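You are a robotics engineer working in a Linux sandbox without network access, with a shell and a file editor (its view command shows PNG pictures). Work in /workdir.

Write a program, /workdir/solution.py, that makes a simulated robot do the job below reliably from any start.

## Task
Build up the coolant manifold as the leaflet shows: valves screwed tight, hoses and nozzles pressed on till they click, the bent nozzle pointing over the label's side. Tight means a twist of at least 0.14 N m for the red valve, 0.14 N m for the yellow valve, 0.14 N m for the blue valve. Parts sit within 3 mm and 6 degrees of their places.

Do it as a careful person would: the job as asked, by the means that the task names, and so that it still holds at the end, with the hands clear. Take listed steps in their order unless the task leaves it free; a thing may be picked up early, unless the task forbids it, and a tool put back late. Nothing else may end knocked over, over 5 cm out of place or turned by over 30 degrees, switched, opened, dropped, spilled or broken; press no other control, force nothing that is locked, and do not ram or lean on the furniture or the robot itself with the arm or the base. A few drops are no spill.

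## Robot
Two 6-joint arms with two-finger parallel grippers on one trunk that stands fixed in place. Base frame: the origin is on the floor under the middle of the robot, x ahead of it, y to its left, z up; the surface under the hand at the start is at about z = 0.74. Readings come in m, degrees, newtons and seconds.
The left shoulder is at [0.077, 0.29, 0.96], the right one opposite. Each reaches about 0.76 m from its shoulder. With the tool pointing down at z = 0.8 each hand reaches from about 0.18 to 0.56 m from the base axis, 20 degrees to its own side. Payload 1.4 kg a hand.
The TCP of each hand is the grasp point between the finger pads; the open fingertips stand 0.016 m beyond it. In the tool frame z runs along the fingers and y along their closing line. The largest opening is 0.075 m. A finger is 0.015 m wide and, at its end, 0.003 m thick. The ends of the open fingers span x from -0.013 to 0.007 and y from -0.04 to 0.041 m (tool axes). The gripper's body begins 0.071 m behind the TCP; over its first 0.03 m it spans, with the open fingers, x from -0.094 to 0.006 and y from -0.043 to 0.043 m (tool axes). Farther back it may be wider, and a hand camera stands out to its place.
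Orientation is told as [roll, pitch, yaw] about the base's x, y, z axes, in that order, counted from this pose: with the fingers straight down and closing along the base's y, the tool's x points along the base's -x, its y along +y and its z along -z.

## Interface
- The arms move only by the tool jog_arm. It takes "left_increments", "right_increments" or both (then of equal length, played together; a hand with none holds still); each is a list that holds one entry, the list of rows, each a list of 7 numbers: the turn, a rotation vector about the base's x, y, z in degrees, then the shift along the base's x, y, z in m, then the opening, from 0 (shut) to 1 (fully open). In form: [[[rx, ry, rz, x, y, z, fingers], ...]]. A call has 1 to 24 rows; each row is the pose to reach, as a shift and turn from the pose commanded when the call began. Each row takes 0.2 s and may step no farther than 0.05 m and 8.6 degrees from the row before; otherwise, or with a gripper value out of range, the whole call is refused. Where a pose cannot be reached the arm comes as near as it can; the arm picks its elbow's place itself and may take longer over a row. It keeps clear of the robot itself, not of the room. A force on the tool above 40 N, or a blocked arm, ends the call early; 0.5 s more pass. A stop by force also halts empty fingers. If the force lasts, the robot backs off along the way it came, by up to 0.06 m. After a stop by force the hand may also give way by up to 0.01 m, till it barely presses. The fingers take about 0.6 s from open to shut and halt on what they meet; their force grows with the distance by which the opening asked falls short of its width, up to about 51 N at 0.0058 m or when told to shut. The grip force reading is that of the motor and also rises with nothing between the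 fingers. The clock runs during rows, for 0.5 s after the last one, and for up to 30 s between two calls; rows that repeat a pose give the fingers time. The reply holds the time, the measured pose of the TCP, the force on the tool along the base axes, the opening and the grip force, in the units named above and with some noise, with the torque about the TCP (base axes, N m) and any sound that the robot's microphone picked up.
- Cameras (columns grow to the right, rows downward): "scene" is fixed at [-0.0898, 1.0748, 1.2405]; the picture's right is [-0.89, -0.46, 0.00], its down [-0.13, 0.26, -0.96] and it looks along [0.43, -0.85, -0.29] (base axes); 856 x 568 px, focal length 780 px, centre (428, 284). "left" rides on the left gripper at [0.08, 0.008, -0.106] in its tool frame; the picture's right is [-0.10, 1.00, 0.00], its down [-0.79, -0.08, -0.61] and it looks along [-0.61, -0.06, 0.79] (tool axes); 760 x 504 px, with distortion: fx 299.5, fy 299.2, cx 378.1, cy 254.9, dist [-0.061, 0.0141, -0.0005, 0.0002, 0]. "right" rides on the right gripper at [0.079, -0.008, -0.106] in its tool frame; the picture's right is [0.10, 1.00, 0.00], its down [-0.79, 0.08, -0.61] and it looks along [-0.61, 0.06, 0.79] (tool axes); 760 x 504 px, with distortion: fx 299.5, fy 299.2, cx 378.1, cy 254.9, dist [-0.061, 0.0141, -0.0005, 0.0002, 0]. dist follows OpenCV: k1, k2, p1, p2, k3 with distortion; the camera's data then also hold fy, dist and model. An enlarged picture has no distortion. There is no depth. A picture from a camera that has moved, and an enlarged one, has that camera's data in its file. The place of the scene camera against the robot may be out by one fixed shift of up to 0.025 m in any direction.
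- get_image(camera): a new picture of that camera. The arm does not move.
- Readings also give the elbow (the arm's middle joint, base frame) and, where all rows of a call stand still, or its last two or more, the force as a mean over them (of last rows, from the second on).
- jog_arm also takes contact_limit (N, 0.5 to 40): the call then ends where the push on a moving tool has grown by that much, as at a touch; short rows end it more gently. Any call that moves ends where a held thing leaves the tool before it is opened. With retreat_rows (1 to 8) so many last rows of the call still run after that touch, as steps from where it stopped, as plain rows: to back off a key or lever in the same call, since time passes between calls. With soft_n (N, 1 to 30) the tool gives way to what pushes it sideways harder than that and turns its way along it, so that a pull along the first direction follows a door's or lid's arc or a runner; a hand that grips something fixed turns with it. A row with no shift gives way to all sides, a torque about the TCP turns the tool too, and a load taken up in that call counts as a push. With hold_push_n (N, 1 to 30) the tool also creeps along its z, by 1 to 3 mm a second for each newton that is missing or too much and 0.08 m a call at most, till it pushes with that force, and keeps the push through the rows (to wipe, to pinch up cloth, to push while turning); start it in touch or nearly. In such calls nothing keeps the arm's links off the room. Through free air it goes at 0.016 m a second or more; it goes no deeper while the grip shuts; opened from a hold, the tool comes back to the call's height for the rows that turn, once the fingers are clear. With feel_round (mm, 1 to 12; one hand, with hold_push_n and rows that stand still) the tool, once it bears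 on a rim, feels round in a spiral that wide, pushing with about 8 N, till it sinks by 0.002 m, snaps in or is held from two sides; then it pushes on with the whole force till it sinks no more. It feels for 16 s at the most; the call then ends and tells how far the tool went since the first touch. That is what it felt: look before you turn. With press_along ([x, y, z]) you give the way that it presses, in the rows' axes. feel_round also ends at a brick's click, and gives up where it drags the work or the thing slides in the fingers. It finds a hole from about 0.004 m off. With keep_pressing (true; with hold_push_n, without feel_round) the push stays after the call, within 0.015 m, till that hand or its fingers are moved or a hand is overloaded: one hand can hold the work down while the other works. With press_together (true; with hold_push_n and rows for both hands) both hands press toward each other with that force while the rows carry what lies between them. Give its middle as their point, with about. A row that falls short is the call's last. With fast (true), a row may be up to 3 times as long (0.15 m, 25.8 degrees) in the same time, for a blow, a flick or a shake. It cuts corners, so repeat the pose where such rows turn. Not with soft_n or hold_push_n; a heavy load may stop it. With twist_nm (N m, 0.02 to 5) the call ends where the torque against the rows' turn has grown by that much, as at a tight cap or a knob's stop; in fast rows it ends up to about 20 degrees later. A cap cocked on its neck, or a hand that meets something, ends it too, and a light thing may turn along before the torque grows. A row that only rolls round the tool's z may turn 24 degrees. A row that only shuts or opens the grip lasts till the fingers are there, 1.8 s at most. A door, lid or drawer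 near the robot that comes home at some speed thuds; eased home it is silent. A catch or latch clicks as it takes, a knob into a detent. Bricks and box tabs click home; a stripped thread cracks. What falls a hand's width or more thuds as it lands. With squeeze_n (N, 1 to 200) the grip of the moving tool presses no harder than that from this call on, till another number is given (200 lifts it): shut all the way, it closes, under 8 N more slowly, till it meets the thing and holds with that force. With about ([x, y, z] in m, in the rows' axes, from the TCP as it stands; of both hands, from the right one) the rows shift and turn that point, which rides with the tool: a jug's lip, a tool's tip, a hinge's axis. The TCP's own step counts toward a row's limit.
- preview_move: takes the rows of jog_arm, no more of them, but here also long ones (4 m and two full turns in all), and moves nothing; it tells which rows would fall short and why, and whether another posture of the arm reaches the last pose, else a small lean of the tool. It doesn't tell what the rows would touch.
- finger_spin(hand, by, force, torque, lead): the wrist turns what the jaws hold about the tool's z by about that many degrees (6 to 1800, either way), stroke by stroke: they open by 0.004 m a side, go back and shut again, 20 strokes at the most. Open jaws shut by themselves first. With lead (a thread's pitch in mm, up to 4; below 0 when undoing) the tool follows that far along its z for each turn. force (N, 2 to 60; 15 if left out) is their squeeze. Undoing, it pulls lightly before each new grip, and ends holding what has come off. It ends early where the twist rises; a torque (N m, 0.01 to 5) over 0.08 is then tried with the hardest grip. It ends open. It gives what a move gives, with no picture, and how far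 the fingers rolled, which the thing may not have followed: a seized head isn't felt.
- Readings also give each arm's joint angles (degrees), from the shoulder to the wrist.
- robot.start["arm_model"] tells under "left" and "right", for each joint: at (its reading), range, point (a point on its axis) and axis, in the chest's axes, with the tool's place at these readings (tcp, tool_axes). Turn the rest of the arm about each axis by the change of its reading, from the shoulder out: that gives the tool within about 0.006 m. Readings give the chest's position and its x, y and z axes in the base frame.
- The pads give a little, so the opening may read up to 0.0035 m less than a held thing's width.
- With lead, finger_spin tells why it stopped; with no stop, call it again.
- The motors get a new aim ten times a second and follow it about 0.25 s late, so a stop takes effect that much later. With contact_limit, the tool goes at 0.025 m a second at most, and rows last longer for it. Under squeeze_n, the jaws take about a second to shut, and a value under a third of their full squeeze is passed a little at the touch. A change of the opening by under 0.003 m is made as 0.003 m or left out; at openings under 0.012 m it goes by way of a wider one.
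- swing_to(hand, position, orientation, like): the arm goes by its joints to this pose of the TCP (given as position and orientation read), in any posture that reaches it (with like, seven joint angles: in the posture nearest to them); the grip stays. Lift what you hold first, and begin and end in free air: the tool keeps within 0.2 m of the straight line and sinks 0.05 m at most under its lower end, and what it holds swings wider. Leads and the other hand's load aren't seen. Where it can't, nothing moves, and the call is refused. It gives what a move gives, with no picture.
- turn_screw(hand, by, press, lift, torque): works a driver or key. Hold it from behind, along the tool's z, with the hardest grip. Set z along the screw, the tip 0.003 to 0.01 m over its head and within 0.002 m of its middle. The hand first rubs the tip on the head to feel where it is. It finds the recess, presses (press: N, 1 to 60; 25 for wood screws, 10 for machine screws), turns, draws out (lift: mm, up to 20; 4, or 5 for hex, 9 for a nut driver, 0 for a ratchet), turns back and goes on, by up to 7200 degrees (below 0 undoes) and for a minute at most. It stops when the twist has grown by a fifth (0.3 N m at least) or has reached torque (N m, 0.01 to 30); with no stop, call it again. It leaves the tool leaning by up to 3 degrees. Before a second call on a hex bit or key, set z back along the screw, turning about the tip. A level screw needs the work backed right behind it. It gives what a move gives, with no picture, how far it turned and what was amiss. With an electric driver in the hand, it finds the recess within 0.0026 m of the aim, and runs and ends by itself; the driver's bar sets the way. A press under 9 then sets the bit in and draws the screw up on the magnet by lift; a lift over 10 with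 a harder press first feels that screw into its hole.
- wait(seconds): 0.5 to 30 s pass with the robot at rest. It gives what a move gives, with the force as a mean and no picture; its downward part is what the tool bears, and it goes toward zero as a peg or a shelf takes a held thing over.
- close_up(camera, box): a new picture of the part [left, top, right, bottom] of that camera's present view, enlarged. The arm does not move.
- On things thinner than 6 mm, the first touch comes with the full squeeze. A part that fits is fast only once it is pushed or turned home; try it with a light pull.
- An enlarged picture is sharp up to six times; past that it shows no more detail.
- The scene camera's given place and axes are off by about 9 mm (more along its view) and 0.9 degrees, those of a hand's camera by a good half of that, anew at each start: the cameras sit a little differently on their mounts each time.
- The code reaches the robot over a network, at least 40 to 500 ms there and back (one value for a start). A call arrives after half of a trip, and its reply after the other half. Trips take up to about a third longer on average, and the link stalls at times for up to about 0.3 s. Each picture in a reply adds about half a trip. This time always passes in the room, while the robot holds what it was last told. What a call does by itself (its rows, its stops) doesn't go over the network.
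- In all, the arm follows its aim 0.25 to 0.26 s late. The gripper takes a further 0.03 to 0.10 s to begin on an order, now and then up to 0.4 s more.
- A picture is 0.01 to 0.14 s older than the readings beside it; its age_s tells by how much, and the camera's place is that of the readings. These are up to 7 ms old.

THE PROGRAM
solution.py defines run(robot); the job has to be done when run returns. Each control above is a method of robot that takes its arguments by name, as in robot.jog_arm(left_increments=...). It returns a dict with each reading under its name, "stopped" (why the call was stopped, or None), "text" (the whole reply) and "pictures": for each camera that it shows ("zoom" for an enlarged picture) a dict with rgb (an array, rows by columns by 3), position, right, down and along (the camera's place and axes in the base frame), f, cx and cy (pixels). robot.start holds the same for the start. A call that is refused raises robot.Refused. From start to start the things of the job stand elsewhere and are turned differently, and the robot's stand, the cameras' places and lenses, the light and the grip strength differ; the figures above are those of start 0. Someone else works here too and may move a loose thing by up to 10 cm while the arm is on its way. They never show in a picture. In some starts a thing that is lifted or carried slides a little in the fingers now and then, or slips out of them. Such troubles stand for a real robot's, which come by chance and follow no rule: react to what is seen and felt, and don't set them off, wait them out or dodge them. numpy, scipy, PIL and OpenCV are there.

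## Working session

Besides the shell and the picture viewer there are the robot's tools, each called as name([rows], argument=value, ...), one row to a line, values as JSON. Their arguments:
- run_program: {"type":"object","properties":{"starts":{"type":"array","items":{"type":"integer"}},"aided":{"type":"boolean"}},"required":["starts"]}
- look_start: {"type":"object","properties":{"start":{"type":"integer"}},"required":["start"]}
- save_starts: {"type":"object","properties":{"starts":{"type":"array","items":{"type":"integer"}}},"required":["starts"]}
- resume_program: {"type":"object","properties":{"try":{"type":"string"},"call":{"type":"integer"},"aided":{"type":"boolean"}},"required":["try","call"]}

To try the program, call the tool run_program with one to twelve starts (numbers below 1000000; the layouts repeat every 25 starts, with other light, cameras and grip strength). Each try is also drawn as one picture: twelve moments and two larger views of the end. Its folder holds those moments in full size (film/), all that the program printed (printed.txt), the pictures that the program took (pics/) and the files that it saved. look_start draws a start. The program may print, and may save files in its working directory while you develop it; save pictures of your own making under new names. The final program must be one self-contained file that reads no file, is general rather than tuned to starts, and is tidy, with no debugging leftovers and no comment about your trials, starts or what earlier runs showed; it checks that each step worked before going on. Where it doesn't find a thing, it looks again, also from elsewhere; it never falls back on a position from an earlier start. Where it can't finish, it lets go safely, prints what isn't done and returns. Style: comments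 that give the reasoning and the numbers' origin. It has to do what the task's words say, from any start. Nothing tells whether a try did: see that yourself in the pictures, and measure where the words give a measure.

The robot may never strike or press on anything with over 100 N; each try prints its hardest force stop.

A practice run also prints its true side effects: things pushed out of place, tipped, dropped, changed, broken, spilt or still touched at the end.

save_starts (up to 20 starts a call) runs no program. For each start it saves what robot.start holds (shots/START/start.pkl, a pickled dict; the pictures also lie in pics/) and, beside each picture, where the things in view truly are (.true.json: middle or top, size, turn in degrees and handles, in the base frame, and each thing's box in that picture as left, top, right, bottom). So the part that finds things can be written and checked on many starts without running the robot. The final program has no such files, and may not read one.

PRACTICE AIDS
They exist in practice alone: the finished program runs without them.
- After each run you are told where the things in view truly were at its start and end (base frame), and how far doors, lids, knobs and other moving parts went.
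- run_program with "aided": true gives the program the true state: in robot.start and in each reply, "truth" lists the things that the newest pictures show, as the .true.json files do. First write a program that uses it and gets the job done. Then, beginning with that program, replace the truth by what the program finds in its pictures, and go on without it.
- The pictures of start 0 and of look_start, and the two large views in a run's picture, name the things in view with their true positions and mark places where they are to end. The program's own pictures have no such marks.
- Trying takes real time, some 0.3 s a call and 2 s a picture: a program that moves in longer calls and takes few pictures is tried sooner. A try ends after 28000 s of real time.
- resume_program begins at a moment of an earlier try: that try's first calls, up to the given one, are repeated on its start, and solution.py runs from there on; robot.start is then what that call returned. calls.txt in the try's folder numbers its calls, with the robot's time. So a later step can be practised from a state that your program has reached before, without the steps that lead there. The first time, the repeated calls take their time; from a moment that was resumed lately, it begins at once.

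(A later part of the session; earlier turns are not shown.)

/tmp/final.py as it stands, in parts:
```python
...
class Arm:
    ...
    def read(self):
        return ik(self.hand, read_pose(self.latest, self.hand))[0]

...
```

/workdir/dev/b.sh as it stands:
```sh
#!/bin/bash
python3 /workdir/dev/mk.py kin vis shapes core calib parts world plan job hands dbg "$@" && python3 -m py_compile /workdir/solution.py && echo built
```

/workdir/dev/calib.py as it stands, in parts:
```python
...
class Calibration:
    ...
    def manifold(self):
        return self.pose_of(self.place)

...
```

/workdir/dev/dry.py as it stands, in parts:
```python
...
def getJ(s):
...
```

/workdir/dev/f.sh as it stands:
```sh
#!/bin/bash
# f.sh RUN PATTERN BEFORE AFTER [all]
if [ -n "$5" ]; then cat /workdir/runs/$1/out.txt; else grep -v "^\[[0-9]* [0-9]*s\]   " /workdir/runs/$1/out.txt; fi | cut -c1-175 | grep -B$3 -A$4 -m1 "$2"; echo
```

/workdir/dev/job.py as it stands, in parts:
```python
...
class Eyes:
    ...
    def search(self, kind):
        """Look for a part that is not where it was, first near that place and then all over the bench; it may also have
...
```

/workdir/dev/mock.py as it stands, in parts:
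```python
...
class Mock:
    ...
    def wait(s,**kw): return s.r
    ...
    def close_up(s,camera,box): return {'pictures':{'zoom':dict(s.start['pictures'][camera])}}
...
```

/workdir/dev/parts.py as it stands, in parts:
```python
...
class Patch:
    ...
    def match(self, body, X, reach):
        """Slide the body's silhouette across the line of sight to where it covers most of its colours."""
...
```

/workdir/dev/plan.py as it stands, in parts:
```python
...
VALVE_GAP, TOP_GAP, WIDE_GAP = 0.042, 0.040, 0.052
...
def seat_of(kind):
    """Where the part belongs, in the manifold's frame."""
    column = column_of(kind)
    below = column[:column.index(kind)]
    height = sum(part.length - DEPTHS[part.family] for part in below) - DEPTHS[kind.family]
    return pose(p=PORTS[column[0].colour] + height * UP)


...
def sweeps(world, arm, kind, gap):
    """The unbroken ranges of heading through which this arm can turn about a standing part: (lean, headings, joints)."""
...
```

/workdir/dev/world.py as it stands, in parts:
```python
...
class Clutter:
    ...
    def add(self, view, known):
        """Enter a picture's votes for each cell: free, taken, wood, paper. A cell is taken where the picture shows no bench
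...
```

View /workdir/runs/066_start722/both.jpg

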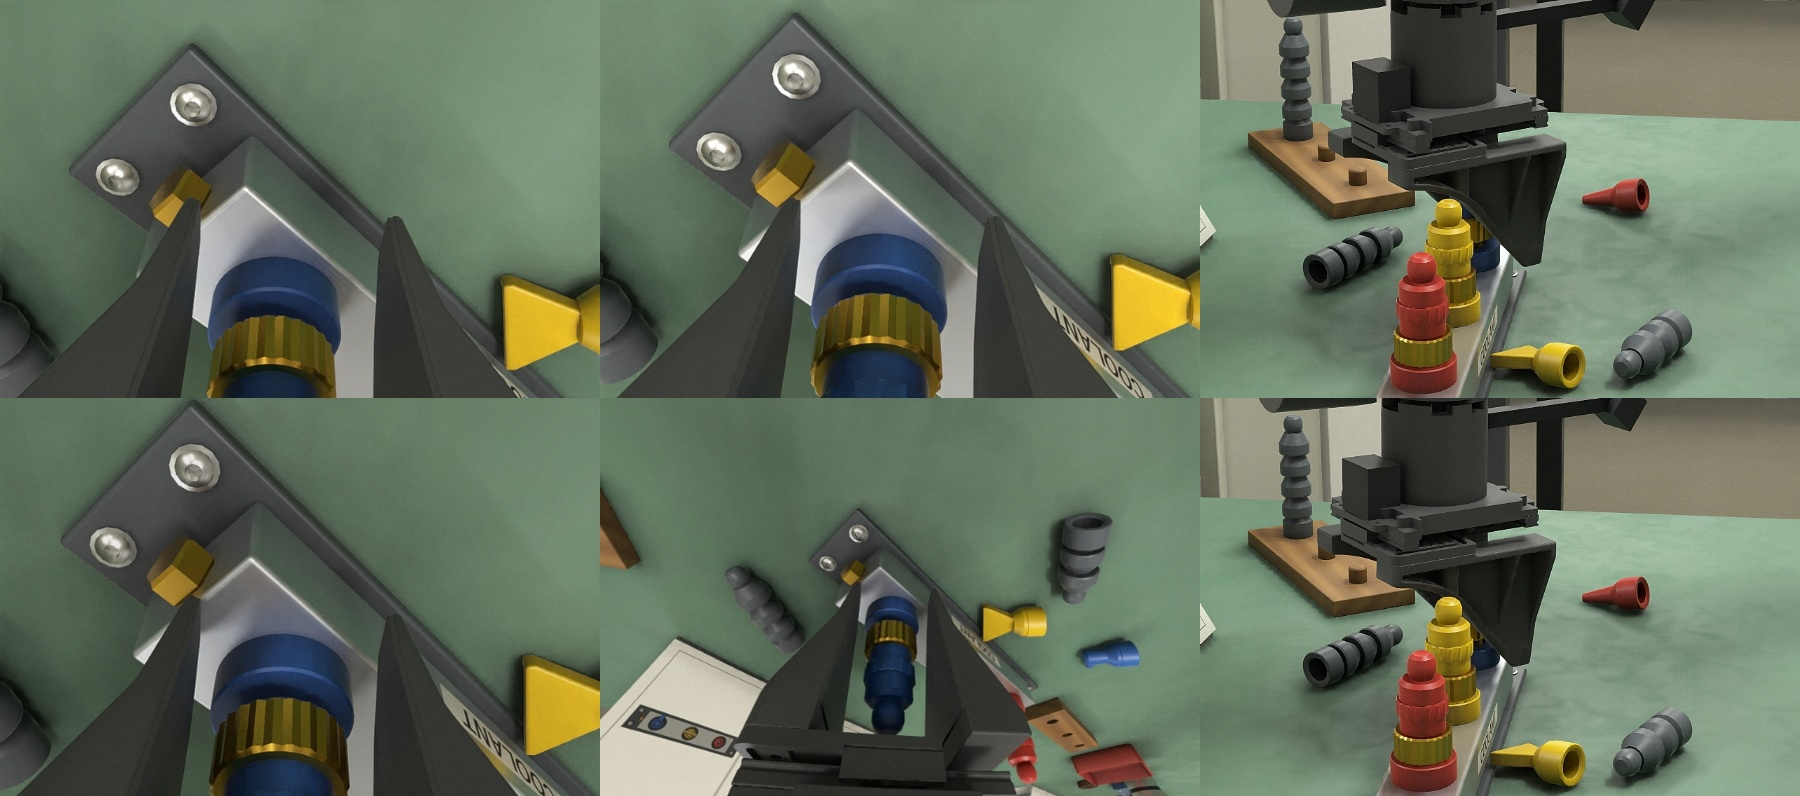

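```bash
cd /workdir/runs/065_start722; python3 - <<'EOF'
import numpy as np
L=np.loadtxt('lags.txt',usecols=[0]+list(range(2,17)))
H=[l.split()[1] for l in open('lags.txt')]
for l,h in zip(L,H):
    if h=='right' and 278<=l[0]<=345: print(int(l[0]),l[1],l[2],l[4:10],l[10:])
EOF
```

```text
278 3.9 0.8 [ 0.11 -0.19  0.08 -0.68  0.24  0.  ] [ 35.   30.6 128.8 -46.   -5.7  -2.4]
279 8.4 1.6 [-0.5  -1.31  1.08  1.51 -1.31 -0.8 ] [ 34.5  16.7 133.6 -38.2  -6.1  -2.7]
280 6.0 1.5 [ 0.68  1.23 -1.18  0.14  1.23 -0.37] [36.2 62.8 34.6 69.7 -1.  -4.4]
282 17.9 0.6 [ 0.51 -2.83  1.62  0.61  0.19  0.75] [36.4 62.4 33.9 72.2 -1.2 -3.9]
284 15.8 2.6 [ 0.33 -2.7   2.07 -1.99  0.06  0.46] [36.6 62.2 36.8 66.3 -1.1 -3.3]
285 15.9 2.8 [ 0.33 -2.69  1.97 -1.87  0.05 -0.63] [36.7 62.2 38.2 65.8 -1.  -3.8]
286 16.9 3.7 [ 0.26  2.34 -2.18  3.3  -1.18  0.53] [36.7 70.3 27.3 70.  -1.4 -3.5]
288 6.6 2.9 [-0.12 -1.97  2.28 -2.82  1.05  0.79] [35.7 30.  58.2 75.6  5.7 26. ]
290 14.6 1.4 [ 0.18  1.01  1.44 -1.72 -1.06  0.56] [36.  30.8 59.1 71.5  5.3 26.2]
292 11.1 1.6 [ 0.19 -2.15  1.95  0.12 -1.27 -0.69] [43.7 14.6 83.9 73.  -0.6 19.2]
294 9.6 1.6 [-0.32  1.94 -2.21  1.27  1.02 -0.82] [35.9 62.  35.9 68.5  0.5 11.7]
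296 22.9 2.5 [ 0.1  -2.42 -0.39  0.67 -1.11 -0.51] [36.1 61.7 34.  72.   0.1 11.4]
298 14.3 2.8 [-0.   -2.53  2.04 -1.91 -1.2  -0.63] [36.2 61.8 38.6 65.6  0.2 11.5]
299 20.0 3.0 [-0.02 -1.67 -0.83 -0.12  1.2   0.6 ] [36.3 61.  41.7 63.8  0.9 12.1]
300 19.2 3.6 [-0.34  1.13  1.21  1.1  -1.11 -0.48] [35.8 70.8 25.3 71.6 -0.1 11.6]
302 10.8 3.6 [ 0.14 -2.72  2.14 -2.58  1.26  1.  ] [36.1 30.7 58.6 75.2  5.5 25.7]
304 15.0 1.8 [ 0.02  1.14  1.41 -1.36  1.25  0.74] [35.9 30.6 59.3 71.2  5.5 26. ]
306 8.4 1.7 [-0.1  -1.39  0.12  0.45 -1.3  -0.93] [44.  13.7 85.9 72.7 -0.6 19.5]
308 10.5 1.6 [-0.31  1.3  -1.53 -0.93 -1.01 -0.82] [43.6 14.3 84.7 71.3 -0.9 19.3]
310 8.6 1.4 [-0.28  0.24  0.8  -0.33  1.   -0.7 ] [35.9 63.6 32.7 70.2  0.6 11.7]
312 16.5 1.6 [ 0.21 -2.52  1.42  0.19 -1.16  0.83] [36.  61.8 35.  72.4  0.2 11.7]
314 18.2 3.3 [ 0.16 -3.25  2.77 -2.46 -1.33  0.57] [36.1 62.6 37.7 66.3  0.1 12.3]
315 20.7 3.5 [ 0.17 -2.63  1.   -1.54 -1.19 -0.73] [36.1 61.8 39.6 65.4 -0.  11.9]
316 23.0 4.6 [-0.25  1.06  1.61  1.76 -1.17 -0.55] [35.7 71.  24.6 70.9 -0.1 11.6]
318 14.0 3.5 [-0.07 -2.38  1.06 -1.82  1.09  0.73] [36.3 30.4 59.5 71.8  5.6 26. ]
320 9.4 1.5 [ 0.7  -1.29  0.67  0.3  -1.01 -0.3 ] [43.2 13.6 85.1 72.6 -0.9 18.8]
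322 9.3 1.4 [ 0.06  1.52 -1.23 -0.66  1.3  -0.58] [29.3 36.7 42.4 63.   6.8 13.3]
324 6.7 1.5 [-0.74 -0.82  0.79  0.75 -1.22 -1.36] [-24.3  -8.3 106.   72.6  -0.6 -13.4]
326 13.4 1.6 [-0.43  1.08  0.09 -1.83  1.14  0.43] [35.6 60.5 37.9 71.3  3.  45.9]
328 23.7 3.8 [-0.16 -2.96  0.84 -1.54 -1.11 -0.67] [34.5 60.3 39.1 71.   2.7 45.3]
330 13.1 2.9 [-0.16 -2.37  2.18 -2.51 -1.15 -0.54] [34.5 59.7 40.7 67.4  2.8 45.1]
331 15.8 2.9 [-0.16 -2.7   2.08 -1.87 -1.09  0.85] [34.5 60.1 43.3 64.8  2.7 45.6]
332 0.9 1.7 [-0.32  1.6  -2.88  2.2  -0.97  0.76] [34.2 65.6 38.8 67.   2.4 45.8]
334 18.3 3.2 [-0.31 -1.93  0.25 -0.73  1.11  1.28] [33.8 62.5 43.5 66.5  4.2 69.8]
335 17.7 3.6 [ 0.26 -2.05  0.57 -0.72 -0.81 -2.3 ] [ 39.1  59.6  49.   65.9  -6.1 -92.6]
336 21.3 3.1 [-0.38 -2.22  0.43 -0.8   1.38 -1.21] [  38.8   58.2   52.2   65.9   -5.4 -109.3]
337 18.8 4.0 [-0.46 -2.57  1.2  -0.75  1.12  2.66] [35.2 68.3 32.5 68.3  1.7 24.6]
338 23.2 3.6 [ 0.34 -2.17 -0.   -1.05 -0.56  1.65] [ 33.9  58.3  52.4  65.9   3.4 109.8]
339 23.5 3.5 [ 0.34 -2.09 -0.18 -1.09 -0.57  0.84] [ 34.   58.2  52.6  65.9   3.4 110.6]
340 15.0 2.8 [ 0.34 -2.58  2.13 -1.51 -1.26 -0.98] [ 38.4  65.8  36.4  68.   -4.4 -47.9]
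341 21.1 3.0 [-0.22 -2.53  0.87 -0.99  1.16 -0.85] [  38.6   58.6   51.5   65.9   -5.2 -109.8]
342 20.5 4.4 [-0.54 -3.37  2.63 -2.26  1.06  2.4 ] [35.1 68.3 32.7 69.2  2.3 32.3]
343 23.6 3.9 [ 0.12 -2.56  0.58 -1.44 -0.52  1.72] [ 34.2  58.7  51.9  66.1   3.3 109.7]
344 20.4 2.8 [ 0.12 -2.21  0.3  -0.78 -0.46  0.64] [ 34.2  58.3  52.2  65.4   3.3 110.8]
345 14.7 2.7 [ 0.43 -2.36  1.81 -1.46 -0.85 -0.94] [ 38.2  65.6  36.8  67.7  -4.6 -47.9]
```

```bash
cd /workdir; cat > solution.py <<'EOF'
import numpy as np, cv2
def run(robot):
    for k in range(14):
        r=robot.close_up(camera='right',box=[237,140,519,327]); p=r['pictures']['zoom']
        a=p['rgb'].astype(float); blue=(a[...,2]>1.5*a[...,0]+8)&(a[...,2]>1.2*a[...,1]); rows=np.nonzero(blue[:,300:460].sum(1)>15)[0]
        print(k,np.round(p['position'],4),np.round(p['along'],3),p['age_s'],rows.min() if len(rows) else None)
    for k in range(8):
        r=robot.wait(seconds=0.5); print(r['time'],r['right_position'], r['right_joint angles'], r['right_force'])
EOF
```

```text
(no output)
```

resume_program(try="065_start722", call=286)

```text
start 722: the program ran to its end; ended at 626 s after 22 calls; force stops 0; side effects: none; picture: runs/067_start722/film.png
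truly, at the start (base frame, m): red valve middle [0.571, 0.153, 0.753], turned -175.0 degrees; long jointed hose middle [0.656, -0.282, 0.798], turned -55.0 degrees; jet nozzle middle [0.411, -0.187, 0.748], turned -60.0 degrees; yellow valve middle [0.359, -0.027, 0.753], turned -153.0 degrees; short jointed hose middle [0.376, 0.056, 0.751], turned -115.0 degrees; fan nozzle middle [0.431, 0.076, 0.75], turned 57.0 degrees; blue valve middle [0.57, 0.268, 0.753], turned 87.0 degrees; medium jointed hose middle [0.526, 0.005, 0.751], turned -102.0 degrees; bent nozzle middle [0.386, 0.182, 0.749], turned 29.0 degrees; valve block middle [0.47, 0.33, 0.748], turned -90.0 degrees; scrap tray middle [0.46, 0.56, 0.754], turned -90.0 degrees
truly, at the end (base frame, m): red valve middle [0.48, 0.145, 0.804], turned -168.0 degrees; long jointed hose middle [0.656, -0.282, 0.798], turned -55.0 degrees; jet nozzle middle [0.411, -0.187, 0.748], turned -60.0 degrees; yellow valve middle [0.48, 0.07, 0.804], turned 70.0 degrees; short jointed hose middle [0.376, 0.056, 0.751], turned -115.0 degrees; fan nozzle middle [0.431, 0.076, 0.75], turned 57.0 degrees; blue valve middle [0.48, -0.005, 0.809], turned 164.0 degrees; medium jointed hose middle [0.559, -0.059, 0.751], turned 152.0 degrees; bent nozzle middle [0.386, 0.182, 0.749], turned 29.0 degrees; hose board middle [0.621, -0.233, 0.751], turned -55.0 degrees; leaflet middle [0.769, 0.105, 0.873], turned -93.0 degrees; scrap tray middle [0.46, 0.56, 0.754], turned -90.0 degrees; valve block middle [0.47, 0.33, 0.748], turned -90.0 degrees; cone head middle [0.44, 0.72, 0.784], turned -90.0 degrees
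0 [ 0.4121 -0.0541  0.9123] [ 0.54   0.548 -0.639] 0.112 326
1 [ 0.4171 -0.0505  0.9108] [ 0.559  0.563 -0.609] 0.127 297
2 [ 0.4129 -0.0537  0.9044] [ 0.539  0.548 -0.639] 0.109 332
3 [ 0.4085 -0.0567  0.8987] [ 0.52   0.534 -0.667] 0.112 332
4 [ 0.4039 -0.0604  0.8929] [ 0.499  0.518 -0.695] 0.1 332
5 [ 0.3974 -0.0656  0.8816] [ 0.456  0.483 -0.747] 0.101 332
6 [ 0.3954 -0.0673  0.876 ] [ 0.44   0.472 -0.764] 0.116 330
7 [ 0.3968 -0.066   0.8763] [ 0.448  0.478 -0.756] 0.119 258
8 [ 0.3984 -0.0651  0.878 ] [ 0.461  0.487 -0.742] 0.121 209
9 [ 0.3986 -0.065   0.8776] [ 0.462  0.488 -0.741] 0.103 269
10 [ 0.4011 -0.0629  0.8813] [ 0.477  0.499 -0.724] 0.118 299
11 [ 0.4033 -0.0614  0.8852] [ 0.491  0.509 -0.706] 0.101 300
12 [ 0.4033 -0.0614  0.8851] [ 0.491  0.509 -0.706] 0.106 300
13 [ 0.4033 -0.0614  0.8851] [ 0.491  0.509 -0.706] 0.118 300
617.1 [0.4687, 0.0047, 0.7904] [36.6, 71.8, 0.0, 33.7, 67.1, 88.7, -3.5] [3.9, 2.9, 2.9]
618.4 [0.4687, 0.0047, 0.7904] [36.6, 71.8, 0.0, 33.8, 67.1, 88.7, -3.5] [4.3, 3.1, 2.5]
619.6 [0.4686, 0.0047, 0.7904] [36.6, 71.8, 0.0, 33.8, 67.1, 88.7, -3.5] [3.9, 3.1, 2.5]
620.8 [0.468, 0.0042, 0.7904] [36.6, 71.5, 0.0, 34.4, 66.9, 88.7, -3.5] [0.4, 0.0, -0.8]
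622.0 [0.4681, 0.0041, 0.7904] [36.6, 71.5, 0.0, 34.4, 66.9, 88.7, -3.5] [0.4, 0.1, 0.0]
623.2 [0.4681, 0.0041, 0.7904] [36.6, 71.5, 0.0, 34.4, 66.9, 88.7, -3.5] [1.2, 0.3, -0.7]
624.4 [0.468, 0.004, 0.7904] [36.6, 71.5, 0.0, 34.4, 66.9, 88.7, -3.5] [1.0, 0.9, 0.6]
625.7 [0.468, 0.004, 0.7904] [36.6, 71.5, 0.0, 34.4, 66.9, 88.7, -3.5] [1.0, 0.3, 0.2]
```

```bash
cd /workdir/runs; python3 - <<'EOF'
import glob,re,numpy as np
for d in sorted(glob.glob('06[0-5]_start*')+glob.glob('05[5-9]_start*')):
    try: L=[l.split() for l in open(d+'/lags.txt')]; O=open(d+'/out.txt').read().split('\n')
    except: continue
    steps=[(int(m.group(1)),m.group(2)) for l in O for m in [re.match(r'\[(\d+) \d+s\] ((?:pick|drag|lay|put|screw|above|next|TROUBLE|early|found) \S+ \S+)',l)] if m]
    out={}
    for w in L:
        c=float(w[7])+float(w[13]); n=int(w[0])
        if c<31:
            s=[x for x in steps if x[0]<n]; s=s[-1] if s else (0,'survey')
            out.setdefault(s,[]).append((c,float(w[2])))
    if out: print(d,'; '.join('%d %s n%d min%.0f lag%.0f'%(s[0],s[1],len(v),min(v)[0],max(x[1] for x in v)) for s,v in out.items()))
EOF
```

```text
056_start405 103 screw red valve n1 min31 lag20
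056_start408 156 next yellow valve n3 min27 lag15; 166 next yellow valve n3 min27 lag16; 178 next yellow valve n4 min27 lag16; 647 above bent nozzle n1 min26 lag10
056_start409 552 above fan nozzle n2 min26 lag10; 615 above bent nozzle n5 min22 lag23
060_start601 381 above short hose n1 min27 lag8; 677 above bent nozzle n2 min17 lag14
060_start604 399 above short hose n1 min27 lag17
060_start610 503 next jet nozzle n6 min14 lag25; 512 next jet nozzle n4 min14 lag26; 519 next jet nozzle n1 min30 lag31; 521 pick jet nozzle n6 min14 lag18; 546 next jet nozzle n1 min14 lag9; 554 pick jet nozzle n6 min24 lag13; 575 next jet nozzle n1 min14 lag10
060_start613 409 next medium hose n1 min29 lag21; 631 above bent nozzle n1 min31 lag6
060_start616 393 above short hose n1 min27 lag12; 595 above bent nozzle n5 min22 lag15
064_start602 95 screw red valve n1 min30 lag9; 606 above bent nozzle n3 min22 lag17
064_start609 462 above medium hose n1 min31 lag7; 633 above bent nozzle n4 min23 lag20
064_start619 576 drag fan nozzle n2 min29 lag64; 737 above bent nozzle n2 min30 lag20
064_start629 613 above bent nozzle n2 min23 lag20
065_start701 396 above short hose n1 min27 lag15; 645 above bent nozzle n2 min23 lag18
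065_start703 282 screw blue valve n1 min26 lag12; 465 above medium hose n1 min28 lag10
065_start704 643 above bent nozzle n3 min23 lag20
065_start708 668 above bent nozzle n2 min27 lag7
065_start722 278 screw blue valve n1 min25 lag17; 293 screw blue valve n1 min27 lag19; 309 screw blue valve n1 min26 lag23; 325 screw blue valve n1 min31 lag10
065_start723 340 pick short hose n1 min31 lag27
```

```bash
cd /workdir/dev; ./b.sh y2; cat > /tmp/a.py <<'EOF'
import sys; sys.argv=['x']; sys.path.insert(0,'/workdir/dev')
import dry; from dry import *
import plan
seen=set()
for s in range(25):
    J,D=getJ(s); w=J.world; key=tuple(np.round(w.manifold[:2,3]/0.025))
    if key in seen: continue
    seen.add(key); w.loose={}
    line='L%d %s '%(s,np.round(w.manifold[:2,3],3))
    for k in VALVES:
        S=[(arm,lean,h,q) for arm in J.arms for lean,h,q in sweeps(w,arm,k,VALVE_GAP)]
        for least in (0,47,52):
            P=[]
            for arm,lean,h,q in S:
                row=q[:,2]>least
                for a,b in np.flatnonzero(np.diff(np.r_[0,row,0])).reshape(-1,2):
                    if b-a>6: P.append((h[b-1]-h[a]-0.8*lean,arm.hand[0],lean,h[b-1]-h[a],q[a:b,2].min()))
            p=max(P); line+=' %s%d/%d/%d'%(p[1],p[2],p[3],p[4])
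        line+=' |'; w.built[k]=seat_of(k)
    print(line,flush=True)
EOF
python3 /tmp/a.py
```

```text
built
L0 [0.454 0.073]  l5/220/74 l5/220/74 l5/220/74 | l5/220/59 l5/220/59 l5/220/59 | r5/220/43 r10/220/56 r10/220/56 |
L1 [ 0.517 -0.077]  l35/140/42 l45/140/48 l45/135/52 | r25/170/40 r30/160/47 r30/150/52 | r5/225/45 r10/215/58 r10/215/58 |
L2 [0.525 0.023]  l10/165/41 l25/160/47 l35/155/52 | l40/140/43 l35/130/47 l40/130/52 | r25/155/40 r35/150/47 r35/145/52 |
L3 [0.473 0.071]  l5/225/74 l5/225/74 l5/225/74 | l5/220/59 l5/220/59 l5/220/59 | l10/205/44 l20/165/48 l25/155/53 |
L5 [ 0.484 -0.085]  r10/180/43 r20/160/48 r25/150/54 | r5/220/56 r5/220/56 r5/220/56 | r5/220/71 r5/220/71 r5/220/71 |
L6 [0.47  0.023]  l5/225/68 l5/225/68 l5/225/68 | l5/220/46 l10/215/58 l10/215/58 | r5/220/47 r5/220/47 r10/220/59 |
L7 [ 0.475 -0.029]  l5/220/51 l5/220/51 l10/215/62 | r10/195/48 r10/195/48 r25/165/52 | r5/220/59 r5/220/59 r5/220/59 |
L9 [ 0.529 -0.03 ]  l30/150/40 l30/140/47 l40/140/53 | r40/140/43 r45/140/47 r40/130/52 | r10/165/40 r20/155/47 r35/155/53 |
L11 [ 0.48  -0.129]  r5/220/45 r10/220/57 r10/220/57 | r5/225/65 r5/225/65 r5/225/65 | r5/225/75 r5/225/75 r5/225/75 |
L23 [0.48  0.165]  l5/225/77 l5/225/77 l5/225/77 | l5/225/71 l5/225/71 l5/225/71 | l5/220/56 l5/220/56 l5/220/56 |
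L24 [0.459 0.021]  l5/225/67 l5/225/67 l5/225/67 | l5/220/44 l10/220/56 l10/220/56 | r5/220/58 r5/220/58 r5/220/58 |
```

```bash
cd /workdir/runs; python3 - <<'EOF'
import glob,re,numpy as np
rows=[]
for d in sorted(glob.glob('0[4-6]*_start*')):
    try: O=open(d+'/out.txt').read().split('\n')
    except: continue
    for i,l in enumerate(O):
        m=re.match(r'\[(\d+) \d+s\] pick (\w+ \w+) (\w+) cost (\S+) gap (\S+) slant (\S+) lean (\S+) skew (\S+) q \[(.*)\]',l)
        if not m: continue
        res='?'
        for l2 in O[i+1:i+14]:
            if 'TROUBLE' in l2: res=l2.split('TROUBLE')[1][:32]; break
            if re.search(r'\] (lay|held|put) ',l2): res='ok'; break
        q=[float(x) for x in m.group(9).split()]
        rows.append((d[:3]+d[9:],m.group(2),float(m.group(4)),int(m.group(6)),int(m.group(7)),int(m.group(8)),q[1],q[2],res))
print(len(rows), sum(r[-1]=='ok' for r in rows))
for r in rows:
    if r[5]>5 or r[7]<55 and 'nozzle' in r[1] or 'miss' in r[-1] or 'get down' in r[-1]: print(*r)
EOF
grep -h -A8 "\] drag" 06*/out.txt | grep "drag\|sight\|TROUBLE" | cut -c1-150
```

```text
518 494
049210 jet nozzle 19.0 23 55 0 80.0 40.0 ?
050213 medium hose 16.6 -24 57 15 73.0 51.0 ?
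051210 jet nozzle 19.0 23 55 0 80.0 40.0 ok
052213 medium hose 16.5 -24 57 15 73.0 51.0  the fingers missed the medium h
053302 medium hose 6.9 12 59 15 68.0 55.0 ok
053304 yellow valve 6.0 -12 63 15 69.0 52.0 ok
053306 jet nozzle 3.8 -12 65 0 70.0 52.0 ok
053306 fan nozzle 5.3 -6 65 15 69.0 54.0 ok
053307 blue valve 11.0 -12 107 30 54.0 79.0 ok
053308 blue valve 10.1 6 60 15 69.0 51.0 ok
053308 short hose 4.4 -6 136 15 67.0 63.0 ok
053309 jet nozzle 24.4 29 146 15 79.0 42.0  the fingers missed the jet nozz
053309 jet nozzle 33.3 35 145 15 82.0 40.0  the fingers missed the jet nozz
053309 jet nozzle 34.1 35 145 15 82.0 38.0  the jet nozzle is not in the fi
053313 fan nozzle 11.8 17 71 15 71.0 52.0 ok
053323 jet nozzle 16.0 12 140 30 74.0 49.0 ok
054309 jet nozzle 24.6 29 146 15 79.0 42.0  the jet nozzle is not in the fi
054309 jet nozzle 29.3 -23 72 30 79.0 43.0 ?
054309 jet nozzle 18.8 -17 61 15 81.0 38.0 ok
055304 yellow valve 5.9 -12 63 15 69.0 52.0 ok
056403 jet nozzle 4.5 0 71 15 63.0 62.0 ok
056405 fan nozzle 12.9 -17 148 15 77.0 45.0 ok
056405 bent nozzle 7.6 18 95 0 70.0 51.0 ok
056406 jet nozzle 4.1 -12 65 0 70.0 51.0 ok
056408 short hose 3.4 -6 132 15 69.0 56.0 ok
056409 fan nozzle 3.1 6 135 0 68.0 50.0 ok
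056409 jet nozzle 21.8 17 138 30 76.0 46.0  the fingers missed the jet nozz
056409 jet nozzle 19.4 -23 62 15 77.0 47.0  the fingers missed the jet nozz
056409 jet nozzle 17.2 -23 55 0 79.0 42.0 ok
056418 short hose 2.5 0 71 15 64.0 58.0 ok
060600 bent nozzle 7.7 -18 125 0 62.0 58.0  the fingers missed the bent noz
060600 bent nozzle 20.2 6 64 30 71.0 50.0 ok
060601 yellow valve 6.0 -6 144 15 74.0 48.0 ok
060601 jet nozzle 6.0 0 80 0 70.0 54.0 ok
060601 bent nozzle 11.9 -1 100 0 73.0 48.0 ok
060604 yellow valve 5.7 -6 65 15 68.0 53.0 ok
060610 bent nozzle 0.6 0 65 0 67.0 54.0 ok
060610 jet nozzle 29.7 23 55 0 80.0 41.0 ?
060610 jet nozzle 26.2 23 55 0 81.0 39.0  the fingers missed the jet nozz
060610 jet nozzle 25.4 23 55 0 80.0 41.0  the fingers missed the jet nozz
060613 fan nozzle 11.9 17 71 15 72.0 51.0 ok
060613 medium hose 55.9 42 32 30 86.0 35.0 ok
060623 jet nozzle 16.8 12 140 30 75.0 47.0 ok
060623 jet nozzle 7.2 6 85 0 68.0 52.0 ok
063604 medium hose 14.7 12 45 30 74.0 42.0 ok
064602 medium hose 6.1 0 56 30 67.0 58.0 ok
064605 bent nozzle 5.0 12 70 0 71.0 48.0 ok
064605 fan nozzle 20.6 -7 100 0 76.0 42.0 ok
064609 fan nozzle 2.7 6 135 0 68.0 51.0 ok
064609 jet nozzle 10.8 0 100 0 76.0 44.0 ok
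064619 fan nozzle 9.2 -17 55 0 78.0 46.0 ok
064620 short hose 17.5 -24 60 0 73.0 53.0  the fingers missed the short ho
064629 yellow valve 7.0 -6 66 30 67.0 56.0 ok
064629 medium hose 14.7 12 45 30 74.0 42.0 ok
064635 bent nozzle 0.5 0 65 0 68.0 54.0 ok
064638 medium hose 16.5 -24 57 15 73.0 50.0 ok
064638 fan nozzle 11.5 17 66 15 72.0 51.0 ok
065701 yellow valve 8.2 6 60 30 72.0 52.0 ok
065701 bent nozzle 11.5 -1 100 0 73.0 47.0 ok
065704 yellow valve 5.7 -6 65 15 68.0 53.0 ok
065704 medium hose 15.4 12 45 30 74.0 43.0 ok
065708 fan nozzle 2.4 6 135 0 67.0 53.0 ok
065708 short hose 2.8 0 138 15 71.0 54.0 ok
065714 red valve 7.7 0 104 30 37.0 110.0 ok
065714 short hose 22.6 18 70 0 63.0 69.0  the fingers missed the short ho
065722 medium hose 3.6 0 125 0 69.0 50.0  the fingers missed the medium h
065722 fan nozzle 0.9 0 130 0 71.0 53.0 ok
065723 jet nozzle 19.4 12 140 30 75.0 47.0  the fingers missed the jet nozz
[509 1038s] drag jet nozzle right 10.7 [-49.81 -14.94   0.  ] q [  0.  87.  45. -18. -15.  84.]
[521 1049s] sight jet nozzle True [0.71 0.97 1.  ] [-1.2  8.3  0.2] tilt 103 z 746.0
[523 1052s] sight jet nozzle True [0.71 0.84 1.  ] [-0.2  1.5 -1.1] tilt 102 z 744.9
[523 1052s] drag jet nozzle right 4.0 [-59.55  -7.32   0.  ] q [  2.  74.  62. -12.  -4.  87.]
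[535 1064s] sight jet nozzle True [0.78 0.91 1.  ] [-12.8   1.3   1.2] tilt 103 z 746.1
[537 1070s] sight jet nozzle True [0.74 0.95 1.  ] [-1.4  0.7  0.8] tilt 103 z 746.9
[415 884s] drag medium hose right 30.8 [-11.92  -1.37   0.  ] q [ -2.  84.  40.   0.  -7. -95.]
[427 894s] sight medium hose True [0.77 0.95 1.  ] [ 3.  -1.9  1.9] tilt 89 z 747.1
[429 896s] sight medium hose True [0.75 0.9  1.  ] [-1.1 -1.3 -0.6] tilt 89 z 746.5
[429 896s] drag medium hose right 25.3 [-11.93  -1.3    0.  ] q [ -3.  81.  45.  -3.  -7. -95.]
[442 907s] sight medium hose True [0.76 0.97 1.  ] [2.3 4.  0.9] tilt 89 z 747.5
[444 910s] sight medium hose True [0.76 0.93 0.99] [ 0.7  0.3 -1.6] tilt 89 z 745.9
[444 910s] drag medium hose right 23.9 [-11.92  -1.35   0.  ] q [ -2.  80.  50.  -5.  -7. -95.]
[456 920s] sight medium hose True [0.78 0.95 1.  ] [1.5 1.3 1.3] tilt 89 z 747.2
[458 922s] sight medium hose True [0.76 0.94 1.  ] [-0.4 -0.3 -0.7] tilt 88 z 746.5
[458 922s] drag medium hose right 18.5 [-26.86  -7.91   0.  ] q [  -4.   82.   42.    6.  -16. -103.]
[470 932s] sight medium hose True [0.77 0.96 1.  ] [7.8 4.  0.4] tilt 90 z 746.9
[472 936s] sight medium hose True [0.76 0.9  0.97] [-1.   0.9 -0.4] tilt 89 z 746.6
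[472 936s] drag medium hose right 18.9 [-27.83  -3.07   0.  ] q [ -2.  77.  51.  -0.  -7. -95.]
[480 947s] sight medium hose True [0.78 0.91 1.  ] [4.6 5.5 1.7] tilt 89 z 748.2
[482 950s] sight medium hose True [0.76 0.93 0.96] [ 0.3  0.  -1.3] tilt 88 z 746.9
[482 950s] drag medium hose right 17.1 [-26.85  -7.95   0.  ] q [  -4.   77.   51.    1.  -16. -103.]
[489 961s] sight medium hose True [0.77 0.93 0.96] [1.6 2.9 1. ] tilt 89 z 748.0
[491 966s] sight medium hose True [0.89 0.95 0.81] [-2.2  3.  -1.9] tilt 89 z 746.1
[483 920s] drag jet nozzle right 3.9 [-59.62   6.7    0.  ] q [ 11.  78.  59. -16.  15. -81.]
[490 930s] sight jet nozzle True [0.72 0.93 1.  ] [ 30.6 -11.8   1.1] tilt 104 z 745.0
[492 936s] sight jet nozzle True [0.69 0.91 1.  ] [ 0.6  0.2 -0.2] tilt 104 z 744.8
[576 1168s] drag fan nozzle right 25.1 [-25.55 -11.45   0.  ] q [  3.  97.  29. -17. -20. -97.]
[583 1179s] sight fan nozzle True [0.8  0.95 1.  ] [-2.1 -3.   2.6] tilt 104 z 741.3
[585 1182s] sight fan nozzle True [0.81 0.91 1.  ] [-0.2  2.  -0.9] tilt 104 z 740.3
[585 1182s] drag fan nozzle right 10.2 [-47.67 -20.76   0.  ] q [  3.  91.  38. -16. -19. -98.]
[591 1193s] sight fan nozzle True [0.82 0.97 1.  ] [ 0.1 -4.1  2. ] tilt 104 z 742.3
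[593 1198s] sight fan nozzle True [0.74 0.96 1.  ] [ 0.1  0.5 -1.7] tilt 104 z 740.6
[544 1089s] drag jet nozzle right 10.9 [-49.82 -14.89   0.  ] q [ -0.  87.  45. -19. -15.  84.]
[550 1099s] sight jet nozzle True [0.79 0.91 1.  ] [-3.1  2.9  1.9] tilt 104 z 745.1
[554 1108s] sight jet nozzle True [0.8  0.98 0.5 ] [ 0.7  1.7 -1.1] tilt 104 z 743.9
[436 1054s] drag short hose right 33.3 [-12.     0.01   0.  ] q [ 30.  69.  66.  -3.  23. -70.]
[442 1066s] sight short hose True [0.79 0.7  1.  ] [ 4.4  3.1 -0.1] tilt 88 z 750.0
[444 1075s] sight short hose True [0.76 0.74 0.8 ] [-1.3 -0.2 -1.2] tilt 88 z 748.8
[444 1075s] drag short hose right 24.4 [-12.    -0.07   0.  ] q [ 30.  69.  63.   4.  22. -69.]
[451 1089s] sight short hose True [0.8  0.93 1.  ] [ 2.7  0.5 -0.4] tilt 90 z 748.4
[453 1094s] sight short hose True [0.79 0.9  1.  ] [ 0.3 -4.   0.3] tilt 89 z 748.7
[455 1098s] sight short hose True [0.79 0.88 1.  ] [0.2 2.3 0.6] tilt 89 z 749.4
```

```bash
cd /workdir/dev; ./f.sh 065_start714 "fingers missed the short" 12 22; ./f.sh 065_start708 "sits oddly" 6 22; ./f.sh 065_start701 "sits oddly" 6 8; ./f.sh 065_start712 "cannot be fitted" 6 8
```

```text
[360 896s] pick long hose right cost 2.6 gap 0.036 slant 0 lean 45 skew 0 q [  7.  41. 101.   4.  31.  38.]
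[367 909s] held long hose 0.98 [ 0.   0.   0.1 -1.2  1.3 -0. ] gap 0.0213
[367 909s] put long hose [0.01] [80.]
[370 916s] held long hose 0.92 [ 0.1 -0.  -0.   0.   0.  -0. ] gap 0.0213
[374 921s] held long hose 0.92 [-0.1  0.  -0.  -0.   0.   0. ] gap 0.0213
[381 932s] above long hose right 20.0 40.0 -5.0 85.0
[383 935s] gauge [0.94 0.84 1.  ] [-0.5 -0.2  1. ] [-0.1  0.1  0.8] tilt 1.0 turn 79.6
[389 946s] gauge [0.92 0.85 1.  ] [-0.3 -0.2  0.2] [-0.1  0.1 -0. ] tilt 0.4 turn 79.4
[390 949s] next short hose 16.8 3.4
[393 959s] sight short hose True [0.78 0.8  1.  ] [ 4.7 -0.9 -2.7] tilt 90 z 747.4
[393 959s] pick short hose right cost 22.6 gap 0.036 slant 18 lean 70 skew 0 q [ 17.  63.  69.  24. -10. 115.]
[406 981s] STOP out of reach [ 16.  63.  68.  19. -11. 115.]
[408 984s] TROUBLE the fingers missed the short hose
[408 984s] next short hose 21.7 5.4
[411 993s] doubt [-1.  0.  1.]
[411 993s] sight short hose False [-1.  0.  1.] [ 0.5 -0.2 -0. ] tilt 90 z 747.4
[411 993s] TROUBLE the short hose is not where it was
[415 1001s] found short hose [645.17 -77.96 748.58] [35.38 -7.    1.15] [  0.75   0.93 299.61]
[415 1001s] next short hose 50.5 24.8
[417 1009s] sight short hose True [0.81 0.88 1.  ] [ 3.2 -1.8  0.8] tilt 89 z 749.4
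[417 1009s] pick short hose right cost 42.2 gap 0.036 slant -36 lean 60 skew 0 q [ 23.  62.  75.  -0. -10. -67.]
[429 1032s] STOP stopped in row 4 (right hand): the held thing left the tool; the commanded pose is now the measured one [ 22.  58.  73.   0. -11. -66.]
[429 1032s] TROUBLE the short hose is not in the fingers
[434 1041s] found short hose [657.19 -80.84 748.75] [ 12.94 -12.66 -39.86] [  0.75   0.9  328.08]
[434 1041s] next short hose 69.1 26.1
[436 1054s] doubt [0.9  0.68 0.96]
[436 1054s] sight short hose True [0.9  0.68 0.96] [ 3.9 -1.2  1.3] tilt 89 z 750.0
[436 1054s] drag short hose right 33.3 [-12.     0.01   0.  ] q [ 30.  69.  66.  -3.  23. -70.]
[442 1066s] doubt [0.79 0.7  1.  ]
[442 1066s] sight short hose True [0.79 0.7  1.  ] [ 4.4  3.1 -0.1] tilt 88 z 750.0
[442 1066s] next short hose 63.4 25.5
[444 1075s] sight short hose True [0.76 0.74 0.8 ] [-1.3 -0.2 -1.2] tilt 88 z 748.8
[444 1075s] drag short hose right 24.4 [-12.    -0.07   0.  ] q [ 30.  69.  63.   4.  22. -69.]
[451 1089s] sight short hose True [0.8  0.93 1.  ] [ 2.7  0.5 -0.4] tilt 90 z 748.4
[451 1089s] next short hose 55.9 13.0

[582 1309s] gauge [0.67 0.4  1.  ] [-0.2 -0.4  0.2] [-0.1  0.   0.1] tilt 0.3 turn 0.5
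[583 1312s] next bent nozzle 16.2 0.5
[586 1319s] doubt [0.84 0.97 1.  ]
[586 1319s] sight bent nozzle True [0.84 0.97 1.  ] [0.1 2.  1.1] tilt 99 z 750.1
[586 1319s] pick bent nozzle right cost 18.2 gap 0.036 slant 18 lean 65 skew 0 q [  27.   45.  115.   26.   38. -112.]
[597 1336s] held bent nozzle 0.37 [ 3.2 -2.5  1.   0.2  4.  -0.7] gap 0.0215
[597 1336s] TROUBLE the bent nozzle sits oddly in the fingers
[597 1336s] lay bent nozzle [ 390.   -280.    755.45] heading -105 q [-19.  41. 121.  21. -34.  85.]
[605 1359s] next bent nozzle 9.1 0.5
[607 1362s] doubt [0.81 0.65 1.  ]
[607 1362s] sight bent nozzle True [0.8  0.99 1.  ] [-3.9 -0.7  1.2] tilt 100 z 750.7
[607 1362s] pick bent nozzle right cost 8.9 gap 0.036 slant 12 lean 75 skew 0 q [-14.  31. 138.  -3. -24.  96.]
[618 1379s] held bent nozzle 0.15 [ 0.4  2.2 -0.   0.4 -1.3  0.5] gap 0.0224
[618 1379s] TROUBLE the bent nozzle sits oddly in the fingers
[618 1379s] lay bent nozzle [ 390.   -280.    755.45] heading -90 q [-13.  44. 106.  42. -22.  76.]
[625 1394s] next bent nozzle 9.1 0.5
[627 1397s] doubt [0.87 0.92 1.  ]
[627 1397s] sight bent nozzle True [0.83 0.99 1.  ] [ 0.9 -6.9  0.2] tilt 100 z 749.7
[627 1397s] pick bent nozzle right cost 10.0 gap 0.036 slant 12 lean 75 skew 0 q [-16.  40. 117.  24. -28.  62.]
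[638 1414s] held bent nozzle 0.84 [-0.5  3.7 -1.4 -0.   0.2  0. ] gap 0.0209
[638 1414s] put bent nozzle [2.03] [270.]
[641 1422s] held bent nozzle 0.77 [ 0.1  0.  -0.   0.2  0.   0. ] gap 0.0209
[645 1427s] held bent nozzle 0.7 [ 0.3  0.  -0.  -0.1  0.   0. ] gap 0.0209
[653 1441s] above bent nozzle right 55.0 60.0 -50.0 100.0
[656 1448s] gauge [0.98 0.81 1.  ] [ 0.  -0.  -0.2] [ 0.  -0.  -0.2] tilt 0.2 turn -85.5
[660 1454s] gauge [0.91 0.54 1.  ] [ 0.   0.1 -0.2] [-0.   0.  -0.2] tilt 0.5 turn -85.7
[668 1467s] gauge [0.95 0.66 1.  ] [ 0.2 -0.1  0.1] [0.1 0.  0.1] tilt 0.9 turn -45.8
[668 1467s] above bent nozzle right 30.0 -40.0 -50.0 100.0
[672 1479s] gauge [0.95 0.76 1.  ] [-0.2  0.2 -0. ] [ 0.   0.  -0.2] tilt 0.7 turn -45.8

[459 1013s] gauge [0.93 0.9  1.  ] [-0.4 -0.1  1.8] [-0.   0.1  1.4] tilt 0.4 turn 19.8
[468 1027s] gauge [0.93 0.9  1.  ] [-0.4 -0.1  0.5] [-0.   0.   0.1] tilt 0.1 turn 19.7
[469 1030s] next jet nozzle 5.5 0.7
[473 1043s] sight jet nozzle True [0.82 0.99 1.  ] [0.2 0.  3.8] tilt 104 z 751.9
[473 1043s] pick jet nozzle left cost 5.6 gap 0.036 slant -6 lean 75 skew 0 q [ -45.   64.   68.   36.   28. -102.]
[480 1055s] held jet nozzle 0.35 [16.1  0.1 -1.2  7.1 -0.3  0.8] gap 0.0216
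[480 1055s] TROUBLE the jet nozzle sits oddly in the fingers
[480 1055s] lay jet nozzle [ 270.   -120.    748.34] heading 45 q [-51.  60.  77.  46.  28. -96.]
[487 1072s] next jet nozzle 3.3 0.7
[489 1075s] sight jet nozzle True [0.78 0.97 1.  ] [0.1 7.6 6.9] tilt 105 z 754.9
[489 1075s] pick jet nozzle left cost 3.4 gap 0.036 slant 0 lean 65 skew 0 q [-47.  58.  87.  33.  40. -93.]
[498 1089s] held jet nozzle 0.99 [ 1.   0.  -0.6  1.4 -0.1 -0. ] gap 0.0212
[498 1089s] put jet nozzle [0.03] [340.]
[501 1097s] held jet nozzle 0.58 [-0.1 -0.   0.   0.1  0.  -0. ] gap 0.0212
[505 1102s] held jet nozzle 0.67 [-0.1 -0.   0.  -0.  -0.  -0. ] gap 0.0212

[596 1256s] next bent nozzle 12.5 1.2
[599 1264s] doubt [0.82 0.97 1.  ]
[599 1264s] sight bent nozzle True [0.85 0.97 1.  ] [ 2.1 -0.1  1.1] tilt 99 z 750.6
[599 1264s] pick bent nozzle right cost 19.1 gap 0.036 slant 12 lean 75 skew 0 q [ 40.  49.  96.  48.  23. -86.]
[611 1282s] held bent nozzle 1.0 [15.3 -5.7 -0.6  0.9  4.3  0.2] gap 0.0211
[611 1282s] put bent nozzle [inf] [0.]
[611 1282s] TROUBLE the bent nozzle cannot be fitted as it is held
[611 1282s] lay bent nozzle [ 330.   -240.    750.64] heading -90 q [  0.  16. 151.  -1.  -8.  92.]
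[619 1303s] next bent nozzle 8.5 0.5
[621 1306s] doubt [0.83 0.99 1.  ]
[621 1306s] sight bent nozzle True [0.83 0.99 1.  ] [-0.2 -1.2  1.9] tilt 100 z 751.4
[621 1306s] pick bent nozzle right cost 8.2 gap 0.036 slant 12 lean 75 skew 0 q [-11.  25. 148.   0. -27.  80.]
[633 1322s] held bent nozzle 0.97 [ 0.7  2.3 -0.   1.6  0.2 -0.2] gap 0.0209
[633 1322s] put bent nozzle [2.11] [280.]
[637 1331s] held bent nozzle 0.86 [ 0.5 -0.   0.   0.2  0.  -0. ] gap 0.0209
```

```bash
cd /workdir/dev; ls; wc -l kin.py vis.py shapes.py core.py calib.py parts.py world.py plan.py job.py hands.py dbg.py y2.py; cat b.sh; cat /tmp/ed.py
```

```text
arm0.py
b.sh
both.sh
calib.py
ck.py
colstat.py
core.py
dbg.py
dry.py
e1.py
e10.py
e11.py
e2.py
e3.py
e4.py
e5.py
e6.py
e7.py
e8.py
e9.py
err.pkl
errfit.py
errfit2.py
errfit3.py
exp_base.py
f.sh
final.py
hands.py
job.py
kin.py
last.sh
lay.py
manfit.py
mk.py
mock.py
mont.py
off.py
old
parts.py
plan.py
prof.py
putstat.py
rect.py
resume.txt
shapefit.py
shapes.py
sightstat.py
stock.py
top.py
topmap.py
vis.py
world.py
x1.py
x10.py
x11.py
x12.py
x13.py
x14.py
x2.py
x3.py
x4.py
x5.py
x6.py
x7.py
x8.py
x9.py
y1.py
y2.py
y3.py
y4.py
y5.py
y6.py
   178 kin.py
   239 vis.py
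    66 shapes.py
   338 core.py
   133 calib.py
   244 parts.py
   225 world.py
   396 plan.py
   324 job.py
   506 hands.py
    68 dbg.py
    17 y2.py
  2734 total
#!/bin/bash
python3 /workdir/dev/mk.py kin vis shapes core calib parts world plan job hands dbg "$@" && python3 -m py_compile /workdir/solution.py && echo built
def sub(f,a,b):
    s=open('/workdir/dev/'+f).read(); assert s.count(a)==1,(f,s.count(a),a); open('/workdir/dev/'+f,'w').write(s.replace(a,b))
def cut(f,a,b,new):
    s=open('/workdir/dev/'+f).read(); i=s.index(a); j=s.index(b,i) if b else len(s); open('/workdir/dev/'+f,'w').write(s[:i]+new+s[j:])
import re, textwrap
W=124
def _find(lines,start):
    hits=[i for i,l in enumerate(lines) if l.lstrip().startswith(start)]
    assert len(hits)==1,(start,len(hits)); return hits[0]
def doc(f,start,text):
    """Set the docstring of the def or class whose line begins so."""
    p='/workdir/dev/'+f; L=open(p).read().split('\n'); i=_find(L,start)
    ind=' '*(len(L[i])-len(L[i].lstrip())+4)
    while not L[i].rstrip().endswith(':'): i+=1
    j=i+1
    if L[j].lstrip().startswith('"""'):
        while not (L[j].rstrip().endswith('"""') and (j>i+1 or L[j].count('"""')==2)): j+=1
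        j+=1
    new=textwrap.wrap('"""'+' '.join(text.split())+'"""',W,initial_indent=ind,subsequent_indent=ind,break_on_hyphens=False)
    if start.startswith('class') and L[j].strip(): new.append('')
    open(p,'w').write('\n'.join(L[:i+1]+new+L[j:]))
def com(f,start,text):
    p='/workdir/dev/'+f; L=open(p).read().split('\n'); i=_find(L,start)
    ind=' '*(len(L[i])-len(L[i].lstrip()))
    new=textwrap.wrap(' '.join(text.split()),W,initial_indent=ind+'# ',subsequent_indent=ind+'# ',break_on_hyphens=False)
    open(p,'w').write('\n'.join(L[:i]+new+L[i:]))
def head(f,title):
    sub(f,'#BEGIN\n','#BEGIN\n\n'+('# ---- '+title+' ').ljust(W,'-')+'\n\n')
```

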